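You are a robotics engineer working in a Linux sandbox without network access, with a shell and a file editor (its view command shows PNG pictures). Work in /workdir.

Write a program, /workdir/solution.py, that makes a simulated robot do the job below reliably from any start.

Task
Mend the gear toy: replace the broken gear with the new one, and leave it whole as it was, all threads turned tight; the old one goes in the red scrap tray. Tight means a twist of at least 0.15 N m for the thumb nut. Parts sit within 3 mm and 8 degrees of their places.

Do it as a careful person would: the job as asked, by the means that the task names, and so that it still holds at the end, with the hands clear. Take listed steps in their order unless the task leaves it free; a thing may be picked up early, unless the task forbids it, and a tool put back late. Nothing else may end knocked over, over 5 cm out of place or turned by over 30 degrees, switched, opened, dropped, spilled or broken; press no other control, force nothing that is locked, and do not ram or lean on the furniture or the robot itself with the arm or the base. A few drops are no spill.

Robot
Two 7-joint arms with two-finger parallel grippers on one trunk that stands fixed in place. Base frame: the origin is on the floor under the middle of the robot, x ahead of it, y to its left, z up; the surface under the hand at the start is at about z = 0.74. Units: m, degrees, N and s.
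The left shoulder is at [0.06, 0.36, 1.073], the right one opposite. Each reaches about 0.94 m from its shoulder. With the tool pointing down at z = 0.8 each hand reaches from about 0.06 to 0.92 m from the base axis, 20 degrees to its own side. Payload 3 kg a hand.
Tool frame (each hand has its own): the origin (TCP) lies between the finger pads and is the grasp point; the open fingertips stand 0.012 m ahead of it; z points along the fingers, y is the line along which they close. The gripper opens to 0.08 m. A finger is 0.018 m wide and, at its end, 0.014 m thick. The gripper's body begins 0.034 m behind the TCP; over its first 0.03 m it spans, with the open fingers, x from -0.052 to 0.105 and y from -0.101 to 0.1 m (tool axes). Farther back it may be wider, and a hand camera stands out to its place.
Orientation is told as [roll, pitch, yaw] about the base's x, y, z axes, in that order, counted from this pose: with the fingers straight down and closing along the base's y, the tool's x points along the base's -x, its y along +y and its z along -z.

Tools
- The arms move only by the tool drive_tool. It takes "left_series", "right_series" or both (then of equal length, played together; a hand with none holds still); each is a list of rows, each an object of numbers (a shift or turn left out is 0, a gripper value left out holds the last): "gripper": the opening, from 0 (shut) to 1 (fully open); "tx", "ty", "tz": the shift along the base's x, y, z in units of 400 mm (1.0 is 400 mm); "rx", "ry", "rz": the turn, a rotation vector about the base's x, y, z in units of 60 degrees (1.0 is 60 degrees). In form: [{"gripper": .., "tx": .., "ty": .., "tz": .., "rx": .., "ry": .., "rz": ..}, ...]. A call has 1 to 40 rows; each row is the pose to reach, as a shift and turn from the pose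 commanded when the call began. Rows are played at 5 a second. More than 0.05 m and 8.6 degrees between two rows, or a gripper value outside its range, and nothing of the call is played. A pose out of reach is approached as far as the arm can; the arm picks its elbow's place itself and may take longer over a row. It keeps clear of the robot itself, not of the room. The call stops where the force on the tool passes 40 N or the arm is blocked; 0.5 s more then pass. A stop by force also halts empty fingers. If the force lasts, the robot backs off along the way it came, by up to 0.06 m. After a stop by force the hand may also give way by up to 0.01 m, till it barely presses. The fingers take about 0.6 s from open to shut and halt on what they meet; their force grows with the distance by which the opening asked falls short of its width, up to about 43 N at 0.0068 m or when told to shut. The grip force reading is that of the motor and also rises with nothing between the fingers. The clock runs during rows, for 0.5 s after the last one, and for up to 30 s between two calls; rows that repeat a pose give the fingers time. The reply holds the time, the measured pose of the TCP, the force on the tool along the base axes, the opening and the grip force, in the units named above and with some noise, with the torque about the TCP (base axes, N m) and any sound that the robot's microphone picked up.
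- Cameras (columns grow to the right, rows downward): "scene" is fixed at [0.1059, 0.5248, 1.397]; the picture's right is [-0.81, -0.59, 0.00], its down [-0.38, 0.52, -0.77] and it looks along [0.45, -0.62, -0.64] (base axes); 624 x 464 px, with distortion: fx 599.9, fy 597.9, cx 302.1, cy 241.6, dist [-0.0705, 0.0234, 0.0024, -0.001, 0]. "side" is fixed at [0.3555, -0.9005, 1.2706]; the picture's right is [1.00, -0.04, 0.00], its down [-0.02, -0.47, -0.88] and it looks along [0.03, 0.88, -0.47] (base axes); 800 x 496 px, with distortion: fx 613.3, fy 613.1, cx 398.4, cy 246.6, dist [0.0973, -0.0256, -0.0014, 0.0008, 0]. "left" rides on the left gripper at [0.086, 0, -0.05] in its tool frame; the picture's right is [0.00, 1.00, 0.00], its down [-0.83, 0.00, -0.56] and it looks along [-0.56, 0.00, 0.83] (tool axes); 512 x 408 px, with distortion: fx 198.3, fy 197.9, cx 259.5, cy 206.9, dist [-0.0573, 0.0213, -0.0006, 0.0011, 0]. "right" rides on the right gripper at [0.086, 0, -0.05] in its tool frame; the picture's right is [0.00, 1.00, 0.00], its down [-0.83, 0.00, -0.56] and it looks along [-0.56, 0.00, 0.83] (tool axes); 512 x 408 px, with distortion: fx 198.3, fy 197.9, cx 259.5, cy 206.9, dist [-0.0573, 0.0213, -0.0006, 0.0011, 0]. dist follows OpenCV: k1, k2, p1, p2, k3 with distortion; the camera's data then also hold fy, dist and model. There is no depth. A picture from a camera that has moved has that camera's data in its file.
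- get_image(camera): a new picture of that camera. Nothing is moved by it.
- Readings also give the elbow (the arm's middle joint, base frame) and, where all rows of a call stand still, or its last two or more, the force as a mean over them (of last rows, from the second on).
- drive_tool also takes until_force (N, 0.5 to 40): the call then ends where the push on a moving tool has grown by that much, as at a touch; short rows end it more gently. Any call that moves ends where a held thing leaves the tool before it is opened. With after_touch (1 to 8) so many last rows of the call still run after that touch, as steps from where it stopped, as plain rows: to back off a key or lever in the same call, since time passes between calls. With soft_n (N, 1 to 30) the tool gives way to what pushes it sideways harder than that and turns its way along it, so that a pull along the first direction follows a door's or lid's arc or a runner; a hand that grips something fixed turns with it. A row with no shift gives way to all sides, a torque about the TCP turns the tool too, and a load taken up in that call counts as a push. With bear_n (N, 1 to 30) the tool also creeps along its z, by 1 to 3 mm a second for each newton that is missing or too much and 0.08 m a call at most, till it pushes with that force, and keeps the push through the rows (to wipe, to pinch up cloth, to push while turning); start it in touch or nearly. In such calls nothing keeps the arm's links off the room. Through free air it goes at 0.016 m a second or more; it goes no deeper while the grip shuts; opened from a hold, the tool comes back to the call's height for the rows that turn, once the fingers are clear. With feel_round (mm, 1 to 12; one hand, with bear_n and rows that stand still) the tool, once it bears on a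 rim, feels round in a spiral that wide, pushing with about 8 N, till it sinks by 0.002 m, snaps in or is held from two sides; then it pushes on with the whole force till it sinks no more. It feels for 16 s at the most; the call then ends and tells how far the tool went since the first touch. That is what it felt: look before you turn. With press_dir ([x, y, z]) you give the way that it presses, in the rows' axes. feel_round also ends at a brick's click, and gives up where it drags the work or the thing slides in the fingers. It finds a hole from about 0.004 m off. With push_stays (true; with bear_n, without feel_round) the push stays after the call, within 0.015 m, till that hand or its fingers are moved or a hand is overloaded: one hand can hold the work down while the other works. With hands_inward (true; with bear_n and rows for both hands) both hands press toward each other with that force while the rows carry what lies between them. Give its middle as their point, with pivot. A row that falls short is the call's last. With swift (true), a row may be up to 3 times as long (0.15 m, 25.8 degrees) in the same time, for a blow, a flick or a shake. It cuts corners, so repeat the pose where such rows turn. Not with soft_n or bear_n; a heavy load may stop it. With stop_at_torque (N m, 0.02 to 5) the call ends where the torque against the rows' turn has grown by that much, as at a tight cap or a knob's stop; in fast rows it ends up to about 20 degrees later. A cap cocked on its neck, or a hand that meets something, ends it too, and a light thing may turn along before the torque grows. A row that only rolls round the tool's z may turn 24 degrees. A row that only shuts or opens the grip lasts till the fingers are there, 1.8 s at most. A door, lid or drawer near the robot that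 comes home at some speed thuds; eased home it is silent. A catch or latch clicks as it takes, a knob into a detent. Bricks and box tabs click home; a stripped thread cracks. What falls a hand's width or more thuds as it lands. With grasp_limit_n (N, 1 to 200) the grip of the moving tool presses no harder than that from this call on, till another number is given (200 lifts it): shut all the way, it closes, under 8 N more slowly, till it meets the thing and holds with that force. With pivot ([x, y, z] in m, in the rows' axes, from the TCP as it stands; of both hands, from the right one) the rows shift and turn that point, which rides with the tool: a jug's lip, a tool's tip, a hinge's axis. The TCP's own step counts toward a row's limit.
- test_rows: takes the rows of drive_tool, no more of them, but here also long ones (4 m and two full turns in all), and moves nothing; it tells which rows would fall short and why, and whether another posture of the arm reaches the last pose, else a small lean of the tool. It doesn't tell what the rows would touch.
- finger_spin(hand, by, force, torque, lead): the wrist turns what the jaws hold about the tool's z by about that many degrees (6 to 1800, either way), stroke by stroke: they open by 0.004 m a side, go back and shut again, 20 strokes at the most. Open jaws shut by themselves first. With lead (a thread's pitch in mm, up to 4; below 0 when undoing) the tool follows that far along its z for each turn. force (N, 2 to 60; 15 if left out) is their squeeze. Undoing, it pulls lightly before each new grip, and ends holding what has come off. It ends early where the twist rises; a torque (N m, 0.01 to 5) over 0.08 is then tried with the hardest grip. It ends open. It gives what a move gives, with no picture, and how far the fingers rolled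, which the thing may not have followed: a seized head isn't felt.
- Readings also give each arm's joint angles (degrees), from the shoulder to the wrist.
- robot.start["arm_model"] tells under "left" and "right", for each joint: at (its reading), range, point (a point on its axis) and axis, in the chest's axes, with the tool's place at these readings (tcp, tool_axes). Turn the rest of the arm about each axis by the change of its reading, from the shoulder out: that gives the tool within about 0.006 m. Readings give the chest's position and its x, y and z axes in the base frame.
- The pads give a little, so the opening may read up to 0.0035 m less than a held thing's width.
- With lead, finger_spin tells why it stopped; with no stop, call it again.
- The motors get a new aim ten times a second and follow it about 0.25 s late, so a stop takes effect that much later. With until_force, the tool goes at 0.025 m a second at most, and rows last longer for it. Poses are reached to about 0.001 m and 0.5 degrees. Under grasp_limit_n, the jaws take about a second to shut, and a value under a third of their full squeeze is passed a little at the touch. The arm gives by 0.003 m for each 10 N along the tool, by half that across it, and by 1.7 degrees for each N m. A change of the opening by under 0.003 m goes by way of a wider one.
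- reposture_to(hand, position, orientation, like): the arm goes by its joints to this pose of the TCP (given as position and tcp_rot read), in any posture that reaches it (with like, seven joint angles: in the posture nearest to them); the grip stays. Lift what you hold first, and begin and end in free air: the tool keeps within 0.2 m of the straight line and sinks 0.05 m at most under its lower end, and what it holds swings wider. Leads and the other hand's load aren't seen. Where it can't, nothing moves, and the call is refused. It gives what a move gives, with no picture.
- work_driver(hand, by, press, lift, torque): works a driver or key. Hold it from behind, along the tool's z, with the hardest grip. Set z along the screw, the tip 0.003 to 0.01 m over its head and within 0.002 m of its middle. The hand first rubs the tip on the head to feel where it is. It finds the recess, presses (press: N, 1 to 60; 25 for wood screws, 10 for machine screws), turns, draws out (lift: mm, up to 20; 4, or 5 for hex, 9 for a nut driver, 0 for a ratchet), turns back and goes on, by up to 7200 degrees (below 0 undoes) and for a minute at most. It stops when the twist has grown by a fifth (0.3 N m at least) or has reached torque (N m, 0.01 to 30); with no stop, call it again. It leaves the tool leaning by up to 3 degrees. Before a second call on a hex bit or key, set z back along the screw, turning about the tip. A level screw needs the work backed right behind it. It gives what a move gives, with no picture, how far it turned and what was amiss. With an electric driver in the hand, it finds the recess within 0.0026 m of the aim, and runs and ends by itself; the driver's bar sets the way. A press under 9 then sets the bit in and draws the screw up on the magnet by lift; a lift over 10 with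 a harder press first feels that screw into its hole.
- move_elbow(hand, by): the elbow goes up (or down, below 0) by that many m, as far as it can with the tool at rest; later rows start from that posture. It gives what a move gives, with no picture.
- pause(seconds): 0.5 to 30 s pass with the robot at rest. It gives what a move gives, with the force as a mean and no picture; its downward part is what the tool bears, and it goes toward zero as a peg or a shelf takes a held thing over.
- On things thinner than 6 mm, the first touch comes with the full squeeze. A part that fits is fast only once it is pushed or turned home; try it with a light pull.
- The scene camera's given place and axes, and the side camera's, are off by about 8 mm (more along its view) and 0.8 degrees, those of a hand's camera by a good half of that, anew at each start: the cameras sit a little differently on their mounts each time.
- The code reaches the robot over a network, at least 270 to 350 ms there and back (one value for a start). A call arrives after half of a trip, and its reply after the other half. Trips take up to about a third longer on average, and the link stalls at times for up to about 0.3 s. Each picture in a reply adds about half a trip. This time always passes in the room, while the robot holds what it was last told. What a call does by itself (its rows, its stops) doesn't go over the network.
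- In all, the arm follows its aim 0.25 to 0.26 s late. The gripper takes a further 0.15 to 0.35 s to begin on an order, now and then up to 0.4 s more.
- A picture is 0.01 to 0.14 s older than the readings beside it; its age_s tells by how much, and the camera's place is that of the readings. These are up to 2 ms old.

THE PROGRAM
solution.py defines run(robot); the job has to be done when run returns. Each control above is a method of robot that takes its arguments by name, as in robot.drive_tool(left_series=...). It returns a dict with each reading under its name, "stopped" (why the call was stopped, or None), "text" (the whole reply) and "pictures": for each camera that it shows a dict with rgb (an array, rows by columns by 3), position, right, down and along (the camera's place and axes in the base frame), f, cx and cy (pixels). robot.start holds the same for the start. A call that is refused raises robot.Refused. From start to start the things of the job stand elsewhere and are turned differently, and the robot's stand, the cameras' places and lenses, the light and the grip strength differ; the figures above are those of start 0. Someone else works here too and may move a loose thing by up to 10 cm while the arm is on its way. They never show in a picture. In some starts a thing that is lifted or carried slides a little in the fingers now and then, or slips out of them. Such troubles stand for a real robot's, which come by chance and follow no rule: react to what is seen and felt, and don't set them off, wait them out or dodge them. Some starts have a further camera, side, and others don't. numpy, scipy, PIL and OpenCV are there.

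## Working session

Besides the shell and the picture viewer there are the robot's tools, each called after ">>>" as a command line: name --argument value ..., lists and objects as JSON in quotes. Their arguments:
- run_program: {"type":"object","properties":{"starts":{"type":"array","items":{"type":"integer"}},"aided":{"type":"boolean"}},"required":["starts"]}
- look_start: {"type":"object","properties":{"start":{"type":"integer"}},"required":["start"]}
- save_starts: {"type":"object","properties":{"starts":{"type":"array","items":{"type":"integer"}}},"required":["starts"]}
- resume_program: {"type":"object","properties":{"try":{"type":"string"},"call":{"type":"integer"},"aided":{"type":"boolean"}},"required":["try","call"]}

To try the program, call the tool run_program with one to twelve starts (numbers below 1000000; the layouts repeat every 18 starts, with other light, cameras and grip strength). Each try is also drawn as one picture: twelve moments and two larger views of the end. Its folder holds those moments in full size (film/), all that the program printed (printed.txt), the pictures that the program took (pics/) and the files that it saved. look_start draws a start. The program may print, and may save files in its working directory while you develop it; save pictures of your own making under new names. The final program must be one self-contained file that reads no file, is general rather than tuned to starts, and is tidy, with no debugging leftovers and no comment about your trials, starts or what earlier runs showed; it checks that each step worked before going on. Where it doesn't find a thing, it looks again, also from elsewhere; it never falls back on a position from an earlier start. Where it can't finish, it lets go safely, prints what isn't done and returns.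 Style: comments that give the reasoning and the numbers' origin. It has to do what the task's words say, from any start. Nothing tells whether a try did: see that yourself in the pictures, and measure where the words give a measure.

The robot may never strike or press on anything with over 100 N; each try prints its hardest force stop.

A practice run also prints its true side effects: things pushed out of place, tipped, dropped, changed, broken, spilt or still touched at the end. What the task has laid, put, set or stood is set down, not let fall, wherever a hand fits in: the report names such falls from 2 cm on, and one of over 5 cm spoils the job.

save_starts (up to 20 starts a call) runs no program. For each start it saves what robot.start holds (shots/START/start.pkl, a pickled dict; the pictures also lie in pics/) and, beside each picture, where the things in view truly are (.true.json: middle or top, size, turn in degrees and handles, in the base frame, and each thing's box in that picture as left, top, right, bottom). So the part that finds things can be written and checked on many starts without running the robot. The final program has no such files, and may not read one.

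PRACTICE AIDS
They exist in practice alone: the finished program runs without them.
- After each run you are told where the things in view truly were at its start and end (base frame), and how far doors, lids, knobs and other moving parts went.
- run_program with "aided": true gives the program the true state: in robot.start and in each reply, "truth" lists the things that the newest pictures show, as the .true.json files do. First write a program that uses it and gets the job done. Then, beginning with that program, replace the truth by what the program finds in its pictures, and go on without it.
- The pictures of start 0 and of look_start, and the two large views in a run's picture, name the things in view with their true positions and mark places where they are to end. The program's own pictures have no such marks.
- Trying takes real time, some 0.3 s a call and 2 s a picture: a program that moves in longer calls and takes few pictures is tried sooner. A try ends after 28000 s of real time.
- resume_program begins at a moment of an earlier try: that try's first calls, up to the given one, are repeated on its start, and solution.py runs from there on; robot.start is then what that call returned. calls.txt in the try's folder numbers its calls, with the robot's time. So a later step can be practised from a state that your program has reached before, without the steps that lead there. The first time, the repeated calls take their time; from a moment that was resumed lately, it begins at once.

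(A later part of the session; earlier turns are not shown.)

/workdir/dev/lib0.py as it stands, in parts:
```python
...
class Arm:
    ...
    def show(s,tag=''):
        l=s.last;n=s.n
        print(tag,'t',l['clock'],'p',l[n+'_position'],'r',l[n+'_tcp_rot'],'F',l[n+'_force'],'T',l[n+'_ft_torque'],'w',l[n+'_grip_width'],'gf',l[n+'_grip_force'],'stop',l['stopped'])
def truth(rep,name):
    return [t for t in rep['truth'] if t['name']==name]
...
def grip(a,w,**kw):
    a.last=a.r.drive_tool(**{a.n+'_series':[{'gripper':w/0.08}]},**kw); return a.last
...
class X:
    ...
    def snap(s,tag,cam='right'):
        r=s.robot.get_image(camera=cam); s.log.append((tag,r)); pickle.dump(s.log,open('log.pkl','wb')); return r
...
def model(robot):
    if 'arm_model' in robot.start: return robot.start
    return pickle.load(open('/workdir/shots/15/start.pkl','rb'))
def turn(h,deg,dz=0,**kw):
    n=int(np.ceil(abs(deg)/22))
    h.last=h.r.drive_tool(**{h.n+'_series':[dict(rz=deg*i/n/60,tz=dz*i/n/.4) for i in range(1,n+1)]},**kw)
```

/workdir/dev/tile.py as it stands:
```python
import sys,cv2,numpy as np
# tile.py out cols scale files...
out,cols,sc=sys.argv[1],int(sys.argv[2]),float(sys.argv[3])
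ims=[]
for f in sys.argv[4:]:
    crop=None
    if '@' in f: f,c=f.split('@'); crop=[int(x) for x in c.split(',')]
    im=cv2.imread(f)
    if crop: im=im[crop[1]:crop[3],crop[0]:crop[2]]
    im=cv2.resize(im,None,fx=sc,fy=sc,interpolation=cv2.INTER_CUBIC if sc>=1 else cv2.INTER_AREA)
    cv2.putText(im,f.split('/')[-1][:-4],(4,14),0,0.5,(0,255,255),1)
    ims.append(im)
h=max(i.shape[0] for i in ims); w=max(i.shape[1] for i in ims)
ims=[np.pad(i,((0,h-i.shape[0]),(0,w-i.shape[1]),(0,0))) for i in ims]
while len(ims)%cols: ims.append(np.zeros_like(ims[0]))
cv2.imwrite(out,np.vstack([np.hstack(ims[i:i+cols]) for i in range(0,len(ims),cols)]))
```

```bash
cd /workdir; tail -9 runs/014_start15/calls.txt; cat dev/lib0.py > solution.py; cat >> solution.py <<'E'
def run(robot):
    x=X(robot,(0.3817,-0.0900),-89.6); a,b,P,yaw=x.a,x.b,x.P,x.yaw; S=model(robot)
    def st(tag):
        b.show(tag); t=truth(x.snap('n','left'),'thumb nut'); t=max(t,key=lambda t:t['centre'][1]); print('   ',t['centre'],t['yaw'],t['tilt'])
    st('now')
    grip(b,0.034); st('open'); turn(b,-180); st('back')
    grip(b,0,grasp_limit_n=15); st('shut')
E
```

```text
140 254.1 s drive_tool
141 255.8 s drive_tool
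142 258.4 s drive_tool
143 258.7 s get_image
144 261.0 s drive_tool
145 263.6 s drive_tool
146 266.6 s drive_tool
147 268.1 s drive_tool
148 268.5 s get_image
```

>>> resume_program --try "runs/014_start15" --call 143 --aided true

```text
start 15: the program ran to its end; ended at 267 s after 7 calls; force stops 0; side effects: sp nut1 is still touched; picture: runs/015_start15/film.png
truly, at the start (base frame, m): gear toy base middle [0.38, -0.089, 0.777], turned -90.0 degrees; crank gear middle [0.38, -0.047, 0.788], turned -75.0 degrees; flower gear middle [0.381, -0.131, 0.788], turned -75.0 degrees; new gear middle [0.494, -0.236, 0.759], turned 116.0 degrees; gear cover middle [0.38, -0.089, 0.795], turned -90.0 degrees; thumb nut middle [0.38, -0.005, 0.801], turned -90.0 degrees; thumb nut middle [0.381, -0.173, 0.801], turned -90.0 degrees; crank middle [0.383, -0.058, 0.819], turned -75.0 degrees; flower wheel middle [0.381, -0.133, 0.816], turned -75.0 degrees; broken gear middle [0.383, -0.089, 0.778], turned -90.0 degrees; scrap top [0.474, 0.161, 0.753], turned -90.0 degrees; red scrap tray middle [0.474, 0.161, 0.761], turned -90.0 degrees; gear toy leaflet middle [0.743, 0.01, 0.873], turned -87.0 degrees; repair board middle [0.396, -0.11, 0.744], turned -90.0 degrees; sample pot plant middle [0.874, -0.44, 0.851], turned -90.0 degrees; tennis ball middle [0.634, 0.42, 0.777], turned 101.0 degrees
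truly, at the end (base frame, m): gear toy base middle [0.382, -0.089, 0.777], turned -89.0 degrees; crank gear middle [0.381, -0.047, 0.788], turned -72.0 degrees; flower gear middle [0.383, -0.131, 0.788], turned -75.0 degrees; new gear middle [0.494, -0.236, 0.759], turned 116.0 degrees; gear cover middle [0.382, -0.089, 0.795], turned -89.0 degrees; thumb nut middle [0.381, -0.005, 0.804], turned -90.0 degrees; thumb nut middle [0.383, -0.173, 0.801], turned -89.0 degrees; crank middle [0.343, 0.07, 0.771], turned -74.0 degrees; flower wheel middle [0.412, -0.293, 0.768], turned -75.0 degrees; broken gear middle [0.385, -0.089, 0.778], turned -90.0 degrees; repair board middle [0.396, -0.11, 0.744], turned -90.0 degrees; red scrap tray middle [0.475, 0.161, 0.761], turned -90.0 degrees; gear toy leaflet middle [0.743, 0.01, 0.873], turned -87.0 degrees
now l 258.7 [0.3812, -0.0048, 0.812] [0.1, -0.2, 90.6] F [0.0, 3.0, 3.0] T [0.06, -0.02, -0.02] w 0.0255 
    [0.381, -0.005, 0.804] -90.0 0
open l 261.1 [0.3812, -0.005, 0.8111] [0.1, -0.2, 90.3] F [-0.05, 0.37, 0.95] T [0.0, 0.01, 0.03] w 0.0335 
    [0.381, -0.005, 0.804] -90.0 0
back l 264.1 [0.3805, -0.0065, 0.812] [0.2, -0.2, -90.0] F [-0.7, 0.0, 0.4] T [-0.02, -0.04, 0.0] w 0.0335 
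    [0.381, -0.005, 0.804] -90.0 0
shut l 266.4 [0.3808, -0.0062, 0.8118] [0.1, -0.2, -89.5] F [-0.19, -0.19, 0.0] T [0.03, 0.04, -0.02] w 0.0255 
    [0.381, -0.005, 0.804] -90.0 0
```

```bash
cd /workdir; R=$(ls -d runs/* | tail -1); echo $R; python3 dev/tile.py dev/a.png 4 2.2 $(for f in $(ls $R/pics/*left.png | tail -4); do echo $f@150,200,370,380; done)
```

```text
runs/015_start15
```

View /workdir/dev/a.png

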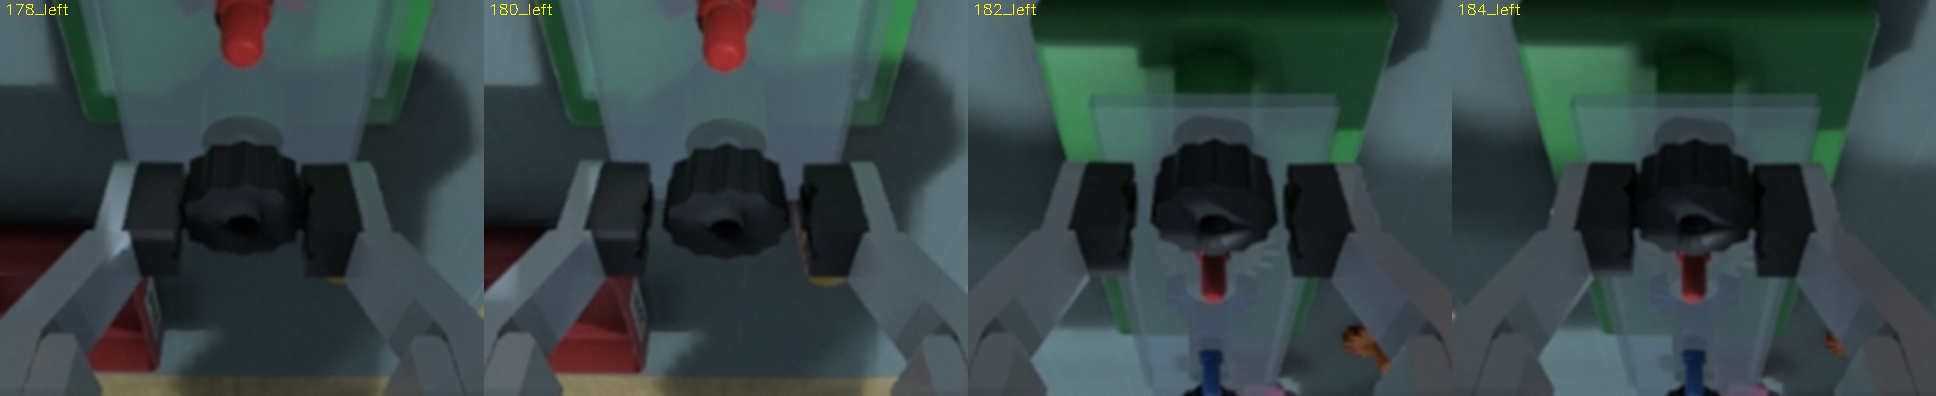

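```bash
cd /workdir; cat dev/lib0.py > solution.py; cat >> solution.py <<'E'
def run(robot):
    x=X(robot,(0.3817,-0.0900),-89.6); a,b,P,yaw=x.a,x.b,x.P,x.yaw; S=model(robot)
    def st(tag):
        t=truth(x.snap('n','left'),'thumb nut'); t=max(t,key=lambda t:t['centre'][1]); print(tag,b.last['clock'],b.last['left_grip_width'],t['centre'],t['yaw'],t['tilt'])
    for i in range(4):
        b.last=robot.pause(seconds=25); st('pause')
    for i in range(16):
        grip(b,0.034); grip(b,0,grasp_limit_n=15)
        if b.last['left_grip_width']<0.02: break
    st('regrip %d'%i)
    for i in range(10):
        turn(b,180,0.0005); 
        if b.last['left_grip_width']<0.02: break
        turn(b,-180,-0.0005)
        if b.last['left_grip_width']<0.02: break
    st('to and fro %d'%i)
E
```

```text
(no output)
```

>>> resume_program --try "runs/015_start15" --call 150 --aided true

```text
start 15: the program ran to its end; ended at 481 s after 62 calls; force stops 0; side effects: sp nut1 is still touched; picture: runs/016_start15/film.png
truly, at the start (base frame, m): gear toy base middle [0.38, -0.089, 0.777], turned -90.0 degrees; crank gear middle [0.38, -0.047, 0.788], turned -75.0 degrees; flower gear middle [0.381, -0.131, 0.788], turned -75.0 degrees; new gear middle [0.494, -0.236, 0.759], turned 116.0 degrees; gear cover middle [0.38, -0.089, 0.795], turned -90.0 degrees; thumb nut middle [0.38, -0.005, 0.801], turned -90.0 degrees; thumb nut middle [0.381, -0.173, 0.801], turned -90.0 degrees; crank middle [0.383, -0.058, 0.819], turned -75.0 degrees; flower wheel middle [0.381, -0.133, 0.816], turned -75.0 degrees; broken gear middle [0.383, -0.089, 0.778], turned -90.0 degrees; scrap top [0.474, 0.161, 0.753], turned -90.0 degrees; red scrap tray middle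 [0.474, 0.161, 0.761], turned -90.0 degrees; gear toy leaflet middle [0.743, 0.01, 0.873], turned -87.0 degrees; repair board middle [0.396, -0.11, 0.744], turned -90.0 degrees; sample pot plant middle [0.874, -0.44, 0.851], turned -90.0 degrees; tennis ball middle [0.634, 0.42, 0.777], turned 101.0 degrees
truly, at the end (base frame, m): gear toy base middle [0.383, -0.088, 0.777], turned -88.0 degrees; crank gear middle [0.382, -0.046, 0.788], turned -71.0 degrees; flower gear middle [0.384, -0.131, 0.788], turned -74.0 degrees; new gear middle [0.494, -0.236, 0.759], turned 116.0 degrees; gear cover middle [0.383, -0.088, 0.796], turned -88.0 degrees; thumb nut middle [0.381, -0.004, 0.805], turned -92.0 degrees; thumb nut middle [0.385, -0.172, 0.801], turned -88.0 degrees; crank middle [0.343, 0.07, 0.771], turned -74.0 degrees; flower wheel middle [0.412, -0.293, 0.768], turned -75.0 degrees; broken gear middle [0.386, -0.088, 0.778], turned -89.0 degrees; repair board middle [0.396, -0.11, 0.744], turned -90.0 degrees; red scrap tray middle [0.475, 0.161, 0.761], turned -90.0 degrees; gear toy leaflet middle [0.743, 0.01, 0.873], turned -87.0 degrees
pause 292.7 0.0255 [0.381, -0.005, 0.804] -90.0 0
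pause 319.0 0.0255 [0.381, -0.005, 0.804] -90.0 0
pause 345.4 0.0255 [0.381, -0.005, 0.804] -90.0 0
pause 371.6 0.0255 [0.381, -0.005, 0.804] -90.0 0
regrip 15 425.7 0.0253 [0.381, -0.005, 0.804] -90.0 0
to and fro 9 480.8 0.0253 [0.381, -0.004, 0.805] -92.0 0
```

```bash
cd /workdir; cat dev/lib0.py > solution.py; cat >> solution.py <<'E'
def run(robot):
    x=X(robot,(0.3817,-0.0900),-89.6); a,b,P,yaw=x.a,x.b,x.P,x.yaw; S=model(robot)
    def st(tag):
        b.show(tag); t=truth(x.snap('n','left'),'thumb nut'); t=max(t,key=lambda t:t['centre'][1]); print('   ',t['centre'],t['yaw'],t['tilt'])
    st('now'); print(robot.start['text'][-300:])
    grip(b,0,grasp_limit_n=15); st('shut')
E
```

```text
(no output)
```

>>> resume_program --try "runs/014_start15" --call 145 --aided true

```text
start 15: the program ran to its end; ended at 268 s after 3 calls; force stops 0; side effects: sp cover is still touched; picture: runs/017_start15/film.png
truly, at the start (base frame, m): gear toy base middle [0.38, -0.089, 0.777], turned -90.0 degrees; crank gear middle [0.38, -0.047, 0.788], turned -75.0 degrees; flower gear middle [0.381, -0.131, 0.788], turned -75.0 degrees; new gear middle [0.494, -0.236, 0.759], turned 116.0 degrees; gear cover middle [0.38, -0.089, 0.795], turned -90.0 degrees; thumb nut middle [0.38, -0.005, 0.801], turned -90.0 degrees; thumb nut middle [0.381, -0.173, 0.801], turned -90.0 degrees; crank middle [0.383, -0.058, 0.819], turned -75.0 degrees; flower wheel middle [0.381, -0.133, 0.816], turned -75.0 degrees; broken gear middle [0.383, -0.089, 0.778], turned -90.0 degrees; scrap top [0.474, 0.161, 0.753], turned -90.0 degrees; red scrap tray middle [0.474, 0.161, 0.761], turned -90.0 degrees; gear toy leaflet middle [0.743, 0.01, 0.873],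 turned -87.0 degrees; repair board middle [0.396, -0.11, 0.744], turned -90.0 degrees; sample pot plant middle [0.874, -0.44, 0.851], turned -90.0 degrees; tennis ball middle [0.634, 0.42, 0.777], turned 101.0 degrees
truly, at the end (base frame, m): gear toy base middle [0.361, -0.068, 0.777], turned -84.0 degrees; crank gear middle [0.356, -0.026, 0.788], turned -66.0 degrees; flower gear middle [0.365, -0.11, 0.788], turned -69.0 degrees; new gear middle [0.494, -0.236, 0.759], turned 116.0 degrees; gear cover middle [0.361, -0.068, 0.796], turned -84.0 degrees; thumb nut middle [0.352, 0.015, 0.804], turned -74.0 degrees; thumb nut middle [0.37, -0.152, 0.801], turned -84.0 degrees; crank middle [0.343, 0.07, 0.771], turned -74.0 degrees; flower wheel middle [0.412, -0.293, 0.768], turned -75.0 degrees; broken gear middle [0.364, -0.068, 0.778], turned -84.0 degrees; repair board middle [0.396, -0.11, 0.744], turned -90.0 degrees; red scrap tray middle [0.475, 0.161, 0.761], turned -90.0 degrees; gear toy leaflet middle [0.743, 0.01, 0.873], turned -87.0 degrees
now l 263.6 [0.3809, -0.0075, 0.8124] [0.1, -0.7, -90.3] F [-0.3, -1.9, 1.5] T [0.01, 0.02, 0.06] w 0.0341 
    [0.344, 0.012, 0.804] -76.0 0
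orce: 0.2
right_joint angles: [-14.5, -31.1, 21.5, 167.2, 16.3, 43.1, -8.2]
right_elbow: [-0.0275, -0.3038, 1.3851]
left joints allow a turn about the tool's z of: [210.0, -200.0]
chest position: [-0.0003, -0.0002, 1.0729]
chest axes: [[1.0, 0.0, 0.0001], [0.0, 1.0, 0.0001], [-0.0001, -0.0001, 1.0]]
shut l 267.2 [0.3811, -0.0058, 0.8114] [-0.2, -0.3, -89.4] F [-0.93, -0.95, 0.38] T [-0.01, 0.01, 0.14] w 0.0026 
    [0.352, 0.015, 0.804] -74.0 0
```

```bash
cd /workdir; cat dev/lib0.py > solution.py; cat >> solution.py <<'E'
def run(robot):
    x=X(robot,(0.3817,-0.0900),-89.6); a,b,P,yaw=x.a,x.b,x.P,x.yaw; S=model(robot)
    def st(tag):
        b.show(tag); print(b.last['left_joint angles']); t=truth(x.snap('n','left'),'thumb nut'); t=max(t,key=lambda t:t['centre'][1]); print('   ',t['centre'],t['yaw'],t['tilt'])
    b.last=robot.drive_tool(left_series=[dict(rz=-180*i/9/60,tz=0) for i in range(1,6)]); st('part')
    for i in range(3):
        turn(b,-20); st('more')
E
```

```text
(no output)
```

>>> resume_program --try "runs/014_start15" --call 144 --aided true

```text
start 15: the program ran to its end; ended at 268 s after 8 calls; force stops 0; side effects: sp nut1 is still touched; picture: runs/018_start15/film.png
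truly, at the start (base frame, m): gear toy base middle [0.38, -0.089, 0.777], turned -90.0 degrees; crank gear middle [0.38, -0.047, 0.788], turned -75.0 degrees; flower gear middle [0.381, -0.131, 0.788], turned -75.0 degrees; new gear middle [0.494, -0.236, 0.759], turned 116.0 degrees; gear cover middle [0.38, -0.089, 0.795], turned -90.0 degrees; thumb nut middle [0.38, -0.005, 0.801], turned -90.0 degrees; thumb nut middle [0.381, -0.173, 0.801], turned -90.0 degrees; crank middle [0.383, -0.058, 0.819], turned -75.0 degrees; flower wheel middle [0.381, -0.133, 0.816], turned -75.0 degrees; broken gear middle [0.383, -0.089, 0.778], turned -90.0 degrees; scrap top [0.474, 0.161, 0.753], turned -90.0 degrees; red scrap tray middle [0.474, 0.161, 0.761], turned -90.0 degrees; gear toy leaflet middle [0.743, 0.01, 0.873], turned -87.0 degrees; repair board middle [0.396, -0.11, 0.744], turned -90.0 degrees; sample pot plant middle [0.874, -0.44, 0.851], turned -90.0 degrees; tennis ball middle [0.634, 0.42, 0.777], turned 101.0 degrees
truly, at the end (base frame, m): gear toy base middle [0.356, -0.082, 0.777], turned -80.0 degrees; crank gear middle [0.349, -0.041, 0.788], turned -63.0 degrees; flower gear middle [0.364, -0.124, 0.788], turned -66.0 degrees; new gear middle [0.494, -0.236, 0.759], turned 116.0 degrees; gear cover middle [0.356, -0.082, 0.795], turned -80.0 degrees; thumb nut middle [0.342, 0.0, 0.804], turned -79.0 degrees; thumb nut middle [0.371, -0.165, 0.801], turned -80.0 degrees; crank middle [0.343, 0.07, 0.771], turned -74.0 degrees; flower wheel middle [0.412, -0.293, 0.768], turned -75.0 degrees; broken gear middle [0.36, -0.082, 0.778], turned -81.0 degrees; repair board middle [0.396, -0.11, 0.744], turned -90.0 degrees; red scrap tray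 middle [0.475, 0.161, 0.761], turned -90.0 degrees; gear toy leaflet middle [0.743, 0.01, 0.873], turned -87.0 degrees
part l 262.8 [0.3815, -0.0058, 0.8116] [0.1, -0.3, -10.0] F [-0.5, 0.7, 0.3] T [-0.03, -0.04, 0.07] w 0.0341 
[73.4, 20.7, -21.9, 138.9, 19.2, 22.7, 25.1]
    [0.353, -0.016, 0.804] -84.0 0
more l 264.4 [0.3817, -0.0066, 0.8128] [0.0, -0.5, -30.0] F [2.4, -1.8, 1.9] T [-0.05, 0.03, 0.06] w 0.0341 
[70.8, 20.2, -19.5, 139.1, 17.3, 22.3, 6.4]
    [0.352, -0.015, 0.804] -83.0 0
more l 266.0 [0.3816, -0.0072, 0.8126] [0.0, -0.5, -49.7] F [2.8, -4.1, 1.5] T [-0.03, 0.01, 0.12] w 0.0342 
[65.9, 19.6, -15.1, 139.2, 13.8, 21.8, -10.8]
    [0.346, -0.009, 0.804] -80.0 0
more l 267.5 [0.3812, -0.0073, 0.8125] [0.0, -0.4, -69.6] F [1.1, -4.1, 1.9] T [-0.06, 0.09, 0.09] w 0.0342 
[61.2, 19.3, -10.9, 139.3, 10.1, 21.7, -28.0]
    [0.342, 0.0, 0.804] -79.0 0
```

```bash
cd /workdir; R=$(ls -d runs/* | tail -1); echo $R; python3 dev/tile.py dev/a.png 4 1.7 $(for f in $(ls $R/pics/*left.png | tail -4); do echo $f@110,180,390,380; done)
```

```text
runs/018_start15
```

View /workdir/dev/a.png

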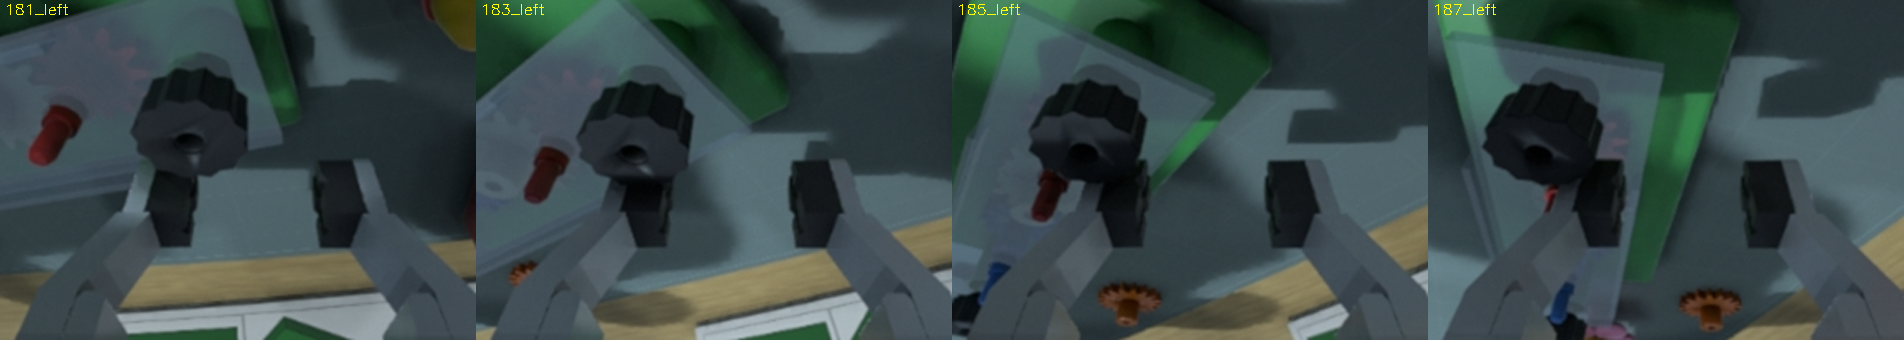

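```bash
cd /workdir; ls; ls dev runs; cat dev/lib0.py
```

```text
dev
pics
runs
shots
solution.py
start0
dev:
a.png
b.png
c.png
lib0.py
m_left.png
m_right.png
m_scene.png
m_side.png
mont.py
summ.py
tile.py
z.png

runs:
002_start15
003_start15
004_start15
005_start15
006_start15
007_start15
008_start15
009_start15
010_start10
010_start11
010_start15
010_start17
011_start15
012_start15
013_start15
014_start15
015_start15
016_start15
017_start15
018_start15
import numpy as np, cv2, pickle, time
from scipy.spatial.transform import Rotation as Rot
R0=np.diag([-1.,1,-1])
def rpy(r,p,y): return Rot.from_euler('xyz',[r,p,y],degrees=True).as_matrix()@R0
class Arm:
    def __init__(s,robot,name):
        s.r=robot; s.n=name; s.last=robot.start
    @property
    def p(s): return np.array(s.last[s.n+'_position'],float)
    @property
    def R(s): return rpy(*s.last[s.n+'_tcp_rot'])
    def rows(s,p,R,step=0.04,astep=8,grip=None,hold=0):
        d=np.array(p)-s.p; w=Rot.from_matrix(R@s.R.T).as_rotvec(degrees=True)
        n=max(1,int(np.ceil(max(np.linalg.norm(d)/step,np.linalg.norm(w)/astep))))
        out=[]
        for i in list(range(1,n+1))+[n]*hold:
            a=d*i/n/0.4; b=w*i/n/60
            row=dict(tx=a[0],ty=a[1],tz=a[2],rx=b[0],ry=b[1],rz=b[2])
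            row={k:float(v) for k,v in row.items()}
            if grip is not None: row['gripper']=grip/0.08
            out.append(row)
        return out
    def go(s,p,R=None,step=0.04,grip=None,hold=0,astep=8,**kw):
        R=s.R if R is None else R
        rows=s.rows(p,R,step,astep,grip=grip,hold=hold)
        s.last=s.r.drive_tool(**{s.n+'_series':rows},**kw)
        if np.linalg.norm(s.p-p)>0.004: print('SHORT',np.round(s.p-p,3),s.last[s.n+'_joint angles']); short(s.last); raise SystemExit
        return s.last
    def show(s,tag=''):
        l=s.last;n=s.n
        print(tag,'t',l['clock'],'p',l[n+'_position'],'r',l[n+'_tcp_rot'],'F',l[n+'_force'],'T',l[n+'_ft_torque'],'w',l[n+'_grip_width'],'gf',l[n+'_grip_force'],'stop',l['stopped'])
def truth(rep,name):
    return [t for t in rep['truth'] if t['name']==name]
def fine(a,p,R,n=4,tol=0.0002,quiet=True):
    for i in range(n):
        e=np.linalg.norm(np.array(p)-a.p); w=np.linalg.norm(Rot.from_matrix(R@a.R.T).as_rotvec(degrees=True))
        if not quiet: print('  fine',i,np.round((a.p-p)*1000,1),round(w,2))
        if e<tol and w<0.2: break
        a.go(p,R,hold=1)
def grip(a,w,**kw):
    a.last=a.r.drive_tool(**{a.n+'_series':[{'gripper':w/0.08}]},**kw); return a.last
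def rel(a,d,step=0.04,**kw):
    n=max(1,int(np.ceil(np.linalg.norm(d)/step-1e-6)))
    rows=[dict(tx=d[0]*i/n/.4,ty=d[1]*i/n/.4,tz=d[2]*i/n/.4) for i in range(1,n+1)]
    rows+= [rows[-1]]*kw.pop('hold',0)
    a.last=a.r.drive_tool(**{a.n+'_series':rows},**kw); return a.last
def tr(rep,names=None):
    for t in rep['truth']:
        if t['name'] in ('gear toy leaflet','scrap','tennis ball','white odds dish','sample pot plant','repair board'): continue
        if names and t['name'] not in names: continue
        print('     ',t['name'],t['centre'],t['yaw'],t['tilt'],t['foot_top_z'])
def Rz(a): return Rot.from_euler('z',a,degrees=True).as_matrix()
def tool(yaw,lean=0):
    # lean>0: the hand's back leans to the camera's side
    return Rz(yaw)@rpy(0,-lean,0)
def short(rep):
    print('\n'.join(l for l in rep['text'].split('\n') if not l.startswith(('left_','right_','chest','clock'))))
class X:
    def __init__(s,robot,c,yaw):
        s.robot=robot; s.a=Arm(robot,'right'); s.b=Arm(robot,'left'); s.c=np.array([c[0],c[1],0]); s.yaw=yaw
        s.u=np.array([np.cos(np.radians(yaw)),np.sin(np.radians(yaw)),0]); s.v=np.array([-s.u[1],s.u[0],0]); s.log=[]
    def P(s,x,y,z): return s.c+s.u*x+s.v*y+np.array([0,0,z])
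    def snap(s,tag,cam='right'):
        r=s.robot.get_image(camera=cam); s.log.append((tag,r)); pickle.dump(s.log,open('log.pkl','wb')); return r
    def hold(s,h,p,R,w,N=20):
        h.go(p+[0,0,0.06],R,grip=w); fine(h,p+[0,0,0.006],R,n=2)
        rel(h,[0,0,-0.016],step=0.002,until_force=3); h.show('touch')
        h.last=s.robot.drive_tool(**{h.n+'_series':[{}]*5},bear_n=N,press_dir=[0,0,-1],push_stays=True); h.show('bear')
    def park(s,h,p,w):
        h.go([p[0],p[1],h.p[2]]); h.go(p+[0,0,0.008]); 
        rel(h,[0,0,-0.02],step=0.002,until_force=2); h.show('down')
        grip(h,w); rel(h,[0,0,0.04]); s.snap('parked',h.n);  rel(h,[0,0,0.08])
def _show(s,tag=''):
    l=s.last;n=s.n
    print(tag,n[0],l['clock'],l[n+'_position'],l[n+'_tcp_rot'],'F',l.get(n+'_mean force',l[n+'_force']),'T',l[n+'_ft_torque'],'w',l[n+'_grip_width'],(l['stopped'] or '')[:60])
Arm.show=_show
class Kin:
    def __init__(s,start,n):
        m=start['arm_model'][n]; s.at=np.array(m['at']); s.rng=np.array(m['range']); s.pt=np.array(m['point']); s.ax=np.array(m['axis'])
        s.ax/=np.linalg.norm(s.ax,axis=1)[:,None]
        s.tcp=np.array(m['tcp']); s.T=np.array(m['tool_axes']).T; s.o=np.array(start['chest position'])
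    def fk(s,q):
        R=np.eye(3);t=np.zeros(3);pts=[];axs=[]
        for i in range(7):
            pts.append(R@s.pt[i]+t+s.o);axs.append(R@s.ax[i])
            Q=Rot.from_rotvec(s.ax[i]*np.radians(q[i]-s.at[i])).as_matrix()
            t=R@(s.pt[i]-Q@s.pt[i])+t;R=R@Q
        return R@s.tcp+t+s.o,R@s.T,np.array(pts),np.array(axs)
    def ik(s,p,R,q3=0):
        best=None
        for q7 in (-150,-45,60):
            q=s.at.copy();q[2]=q3;q[6]=q7
            for it in range(40):
                P,Q,pts,axs=s.fk(q)
                e=np.r_[p-P,0.2*Rot.from_matrix(R@Q.T).as_rotvec()]
                if np.linalg.norm(e)<1e-4:break
                J=np.vstack([np.cross(axs,P-pts).T,0.2*axs.T]);J[:,2]=0
                d=J.T@np.linalg.solve(J@J.T+1e-5*np.eye(6),e)
                q+=np.degrees(d*min(1,0.4/np.abs(d).max()))
            m=np.min(np.minimum(q-s.rng[:,0],s.rng[:,1]-q))
            if np.linalg.norm(e)<1e-3 and (best is None or m>best[0]): best=(m,q)
        return best
def eul(R): return [float(v) for v in Rot.from_matrix(R@R0.T).as_euler('xyz',degrees=True)]
def rep(h,p,R,start):
    q=Kin(start,h.n).ik(np.array(p),R)
    h.last=h.r.reposture_to(hand=h.n,position=[float(v) for v in p],orientation=eul(R),like=[float(v) for v in q[1]])
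ST=None
def model(robot):
    if 'arm_model' in robot.start: return robot.start
    return pickle.load(open('/workdir/shots/15/start.pkl','rb'))
def turn(h,deg,dz=0,**kw):
    n=int(np.ceil(abs(deg)/22))
    h.last=h.r.drive_tool(**{h.n+'_series':[dict(rz=deg*i/n/60,tz=dz*i/n/.4) for i in range(1,n+1)]},**kw)
```

```bash
cd /workdir; cat dev/summ.py; cat dev/tile.py; python dev/summ.py 2>&1 | head -60; cat shots/15/pics/000_scene.true.json | head -c 3500
```

```text
import json,glob,pickle,sys
for s in range(18):
    th={}
    for f in glob.glob(f'shots/{s}/pics/*.true.json'):
        for t in json.load(open(f))['things']:
            th[(t['name'],tuple(t.get('centre',t.get('top'))))]=t
    st=pickle.load(open(f'shots/{s}/start.pkl','rb'))
    print('== start',s,list(st['pictures']),st['left_position'],st['right_position'],st['left_tcp_rot'],st['right_tcp_rot'],st['chest position'],st['chest axes'][0])
    for k,t in sorted(th.items()):
        if t['name'] in ('scrap','gear cover'): continue
        print('   %-22s'%t['name'],t.get('centre',t.get('top')),t['size'],t['yaw'],t.get('tilt'),t.get('foot_top_z'))
import sys,cv2,numpy as np
# tile.py out cols scale files...
out,cols,sc=sys.argv[1],int(sys.argv[2]),float(sys.argv[3])
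ims=[]
for f in sys.argv[4:]:
    crop=None
    if '@' in f: f,c=f.split('@'); crop=[int(x) for x in c.split(',')]
    im=cv2.imread(f)
    if crop: im=im[crop[1]:crop[3],crop[0]:crop[2]]
    im=cv2.resize(im,None,fx=sc,fy=sc,interpolation=cv2.INTER_CUBIC if sc>=1 else cv2.INTER_AREA)
    cv2.putText(im,f.split('/')[-1][:-4],(4,14),0,0.5,(0,255,255),1)
    ims.append(im)
h=max(i.shape[0] for i in ims); w=max(i.shape[1] for i in ims)
ims=[np.pad(i,((0,h-i.shape[0]),(0,w-i.shape[1]),(0,0))) for i in ims]
while len(ims)%cols: ims.append(np.zeros_like(ims[0]))
cv2.imwrite(out,np.vstack([np.hstack(ims[i:i+cols]) for i in range(0,len(ims),cols)]))
== start 0 ['scene', 'right', 'left', 'side'] [0.6229, 0.1203, 1.0494] [0.5611, -0.3665, 1.0992] [0.0, 0.0, 0.0] [0.0, 0.0, 0.1] [0.0, -0.0, 1.0731] [1.0, 0.0004, 0.0]
   broken gear            [0.397, -0.069, 0.778] [0.053, 0.047, 0.02] -114.0 0 [0.768, 0.788]
   crank                  [0.409, -0.04, 0.819] [0.044, 0.022, 0.044] -99.0 0 [0.797, 0.841]
   crank gear             [0.411, -0.029, 0.788] [0.041, 0.041, 0.04] -99.0 0 [0.768, 0.808]
   flower gear            [0.377, -0.106, 0.788] [0.041, 0.041, 0.04] -99.0 0 [0.768, 0.808]
   flower wheel           [0.376, -0.108, 0.816] [0.065, 0.067, 0.038] -99.0 0 [0.797, 0.835]
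   gear toy base          [0.394, -0.068, 0.777] [0.21, 0.1, 0.056] -114.0 0 [0.749, 0.805]
   gear toy leaflet       [0.744, 0.001, 0.873] [0.42, 0.193, 0.265] -79.0 0 [0.74, 1.005]
   new gear               [0.584, -0.402, 0.758] [0.053, 0.053, 0.02] -8.0 20 [0.739, 0.778]
   red scrap tray         [0.489, 0.126, 0.761] [0.12, 0.1, 0.024] -89.0 0 [0.749, 0.773]
   sample pot plant       [0.874, -0.44, 0.851] [0.101, 0.101, 0.221] -90.0 0 [0.74, 0.961]
   tennis ball            [0.577, 0.412, 0.777] [0.066, 0.066, 0.066] 65.0 0 [0.744, 0.81]
   thumb nut              [0.359, -0.144, 0.801] [0.026, 0.026, 0.014] -114.0 0 [0.794, 0.808]
   thumb nut              [0.428, 0.009, 0.801] [0.026, 0.026, 0.014] -114.0 0 [0.794, 0.808]
   white odds dish        [0.577, 0.412, 0.751] [0.1, 0.1, 0.022] -114.0 0 [0.74, 0.762]
== start 1 ['scene', 'right', 'left', 'side'] [0.505, 0.0992, 1.0776] [0.4579, -0.3678, 1.0196] [0.0, 0.0, 0.0] [0.0, 0.0, 0.0] [0.0, 0.0002, 1.0729] [1.0, 0.0, 0.0]
   broken gear            [0.581, -0.125, 0.778] [0.053, 0.047, 0.02] -123.0 0 [0.768, 0.788]
   crank                  [0.598, -0.099, 0.819] [0.044, 0.022, 0.044] -108.0 0 [0.797, 0.841]
   crank gear             [0.601, -0.089, 0.788] [0.041, 0.041, 0.04] -108.0 0 [0.768, 0.808]
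   flower gear            [0.556, -0.159, 0.788] [0.041, 0.041, 0.04] -108.0 0 [0.768, 0.808]
   flower wheel           [0.555, -0.161, 0.816] [0.065, 0.067, 0.038] -108.0 0 [0.797, 0.835]
   gear toy base          [0.578, -0.124, 0.777] [0.21, 0.1, 0.056] -123.0 0 [0.749, 0.805]
   new gear               [0.673, -0.373, 0.759] [0.053, 0.053, 0.02] -139.0 0 [0.749, 0.769]
   red scrap tray         [0.695, 0.162, 0.761] [0.12, 0.1, 0.024] -89.0 0 [0.749, 0.773]
   repair board           [0.618, -0.109, 0.744] [0.84, 0.32, 0.009] -89.0 0 [0.74, 0.749]
   thumb nut              [0.533, -0.194, 0.801] [0.026, 0.026, 0.014] -123.0 0 [0.794, 0.808]
   thumb nut              [0.624, -0.053, 0.801] [0.026, 0.026, 0.014] -123.0 0 [0.794, 0.808]
== start 2 ['scene', 'right', 'left', 'side'] [0.634, 0.0355, 1.0444] [0.437, -0.3268, 1.0561] [0.0, 0.0, 0.0] [0.0, 0.0, 0.0] [-0.0, 0.0, 1.0729] [1.0, 0.0004, 0.0]
   broken gear            [0.407, -0.146, 0.778] [0.053, 0.047, 0.02] -88.0 0 [0.768, 0.788]
   crank                  [0.406, -0.114, 0.819] [0.044, 0.022, 0.044] -73.0 0 [0.797, 0.841]
   crank gear             [0.403, -0.104, 0.788] [0.041, 0.041, 0.04] -73.0 0 [0.768, 0.808]
   flower gear            [0.406, -0.188, 0.788] [0.041, 0.041, 0.04] -73.0 0 [0.768, 0.808]
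   flower wheel           [0.407, -0.19, 0.816] [0.065, 0.067, 0.038] -73.0 0 [0.797, 0.835]
   gear toy base          [0.404, -0.146, 0.777] [0.21, 0.1, 0.056] -88.0 0 [0.749, 0.805]
   gear toy leaflet       [0.735, -0.187, 0.873] [0.42, 0.193, 0.265] -101.0 0 [0.74, 1.005]
   new gear               [0.522, -0.392, 0.759] [0.053, 0.053, 0.02] -175.0 0 [0.749, 0.769]
   red scrap tray         [0.489, 0.107, 0.761] [0.12, 0.1, 0.024] -90.0 0 [0.749, 0.773]
   repair board           [0.408, -0.162, 0.744] [0.84, 0.32, 0.009] -90.0 0 [0.74, 0.749]
   tennis ball            [0.703, 0.315, 0.777] [0.066, 0.066, 0.066] 96.0 0 [0.744, 0.81]
   thumb nut              [0.401, -0.062, 0.801] [0.026, 0.026, 0.014] -88.0 0 [0.794, 0.808]
   thumb nut              [0.407, -0.23, 0.801] [0.026, 0.026, 0.014] -88.0 0 [0.794, 0.808]
   white odds dish        [0.703, 0.315, 0.751] [0.1, 0.1, 0.022] -83.0 0 [0.74, 0.762]
== start 3 ['scene', 'right', 'left', 'side'] [0.6376, 0.0338, 1.0677] [0.4106, -0.4506, 1.0848] [0.0, 0.0, 0.0] [0.0, 0.0, 0.0] [-0.0, -0.0, 1.0732] [1.0, 0.0, 0.0]
   broken gear            [0.44, -0.176, 0.778] [0.053, 0.047, 0.02] -100.0 0 [0.768, 0.788]
   crank                  [0.445, -0.144, 0.819] [0.044, 0.022, 0.044] -85.0 0 [0.797, 0.841]
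   crank gear             [0.445, -0.134, 0.788] [0.041, 0.041, 0.04] -85.0 0 [0.768, 0.808]
   flower gear            [0.43, -0.216, 0.788] [0.041, 0.041, 0.04] -85.0 0 [0.768, 0.808]
   flower wheel           [0.43, -0.218, 0.816] [0.065, 0.067, 0.038] -85.0 0 [0.797, 0.835]
   gear toy base          [0.437, -0.175, 0.777] [0.21, 0.1, 0.056] -100.0 0 [0.749, 0.805]
   gear toy leaflet       [0.835, -0.005, 0.873] [0.42, 0.193, 0.265] -79.0 0 [0.74, 1.005]
   new gear               [0.468, -0.34, 0.759] [0.053, 0.053, 0.02] 55.0 0 [0.749, 0.769]
   red scrap tray         [0.531, 0.035, 0.761] [0.12, 0.1, 0.024] 87.0 0 [0.749, 0.773]
   repair board           [0.469, -0.129, 0.744] [0.84, 0.32, 0.009] -89.0 0 [0.74, 0.749]
   thumb nut              [0.423, -0.258, 0.801] [0.026, 0.026, 0.014] -100.0 0 [0.794, 0.808]
   thumb nut              [0.452, -0.092, 0.801] [0.026, 0.026, 0.014] -100.0 0 [0.794, 0.808]
== start 4 ['scene', 'right', 'left', 'side'] [0.5755, 0.1472, 1.0138] [0.4556, -0.2838, 1.0953] [0.0, 0.0, 0.0] [0.0, 0.0, 0.0] [-0.0, 0.0, 1.073] [1.0, 0.0004, 0.0]
   broken gear            [0.457, -0.053, 0.778] [0.053, 0.047, 0.02] -65.0 0 [0.768, 0.788]
   crank                  [0.443, -0.024, 0.819] [0.044, 0.022, 0.044] -50.0 0 [0.797, 0.841]
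   crank gear             [0.436, -0.016, 0.788] [0.041, 0.041, 0.04] -50.0 0 [0.768, 0.808]
   flower gear            [0.472, -0.092, 0.788] [0.041, 0.041, 0.04] -50.0 0 [0.768, 0.808]
{"time_s": 0.0, "things": [{"name": "gear toy base", "centre": [0.38, -0.089, 0.777], "size": [0.21, 0.1, 0.056], "yaw": -90.0, "tilt": 0, "foot_top_z": [0.749, 0.805], "box": [193, 262, 288, 343]}, {"name": "crank gear", "centre": [0.38, -0.047, 0.788], "size": [0.041, 0.041, 0.04], "yaw": -75.0, "tilt": 0, "foot_top_z": [0.768, 0.808], "box": [218, 278, 238, 290]}, {"name": "flower gear", "centre": [0.381, -0.131, 0.788], "size": [0.041, 0.041, 0.04], "yaw": -75.0, "tilt": 0, "foot_top_z": [0.768, 0.808], "box": [240, 301, 257, 315]}, {"name": "new gear", "centre": [0.494, -0.236, 0.759], "size": [0.053, 0.053, 0.02], "yaw": 116.0, "tilt": 0, "foot_top_z": [0.749, 0.769], "box": [313, 308, 339, 329]}, {"name": "gear cover", "centre": [0.38, -0.089, 0.795], "size": [0.2, 0.054, 0.011], "yaw": -90.0, "tilt": 0, "foot_top_z": [0.79, 0.801], "box": [203, 258, 278, 322]}, {"name": "thumb nut", "centre": [0.38, -0.005, 0.801], "size": [0.026, 0.026, 0.014], "yaw": -90.0, "tilt": 0, "foot_top_z": [0.794, 0.808], "box": [210, 257, 223, 269]}, {"name": "thumb nut", "centre": [0.381, -0.173, 0.801], "size": [0.026, 0.026, 0.014], "yaw": -90.0, "tilt": 0, "foot_top_z": [0.794, 0.808], "box": [254, 302, 268, 315]}, {"name": "crank", "centre": [0.383, -0.058, 0.819], "size": [0.044, 0.022, 0.044], "yaw": -75.0, "tilt": 0, "foot_top_z": [0.797, 0.841], "box": [221, 262, 239, 279]}, {"name": "flower wheel", "centre": [0.381, -0.133, 0.816], "size": [0.065, 0.067, 0.038], "yaw": -75.0, "tilt": 0, "foot_top_z": [0.797, 0.835], "box": [232, 278, 265, 302]}, {"name": "broken gear", "centre": [0.383, -0.089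, 0.778], "size": [0.053, 0.047, 0.02], "yaw": -90.0, "tilt": 0, "foot_top_z": [0.768, 0.788], "box": [226, 288, 242, 306]}, {"name": "scrap", "top": [0.474, 0.161, 0.753], "size": [0.114, 0.094], "yaw": -90.0}, {"name": "red scrap tray", "centre": [0.474, 0.161, 0.761], "size": [0.12, 0.1, 0.024], "yaw": -90.0, "tilt": 0, "foot_top_z": [0.749, 0.773], "box": [186, 201, 245, 246]}, {"name": "gear toy leaflet", "centre": [0.743, 0.01, 0.873], "size": [0.42, 0.193, 0.265], "yaw": -87.0, "tilt": 0, "foot_top_z": [0.74, 1.005], "box": [259, 114, 431, 280]}, {"name": "repair board", "centre": [0.396, -0.11, 0.744], "size": [0.84, 0.32, 0.009], "yaw": -90.0, "tilt": 0, "foot_top_z": [0.74, 0.749], "box": [111, 188, 455, 489]}, {"name": "sample pot plant", "centre": [0.874, -0.44, 0.851], "size": [0.101, 0.101, 0.221], "yaw": -90.0, "tilt": 0, "foot_top_z": [0.74, 0.961], "box": [503, 213, 561, 312]}, {"name": "tennis ball", "centre": [0.634, 0.42, 0.777], "size": [0.066, 0.066, 0.066], "yaw": 101.0, "tilt": 0, "foot_top_z": [0.744, 0.81], "box": [205, 140, 229, 164]}]}
```

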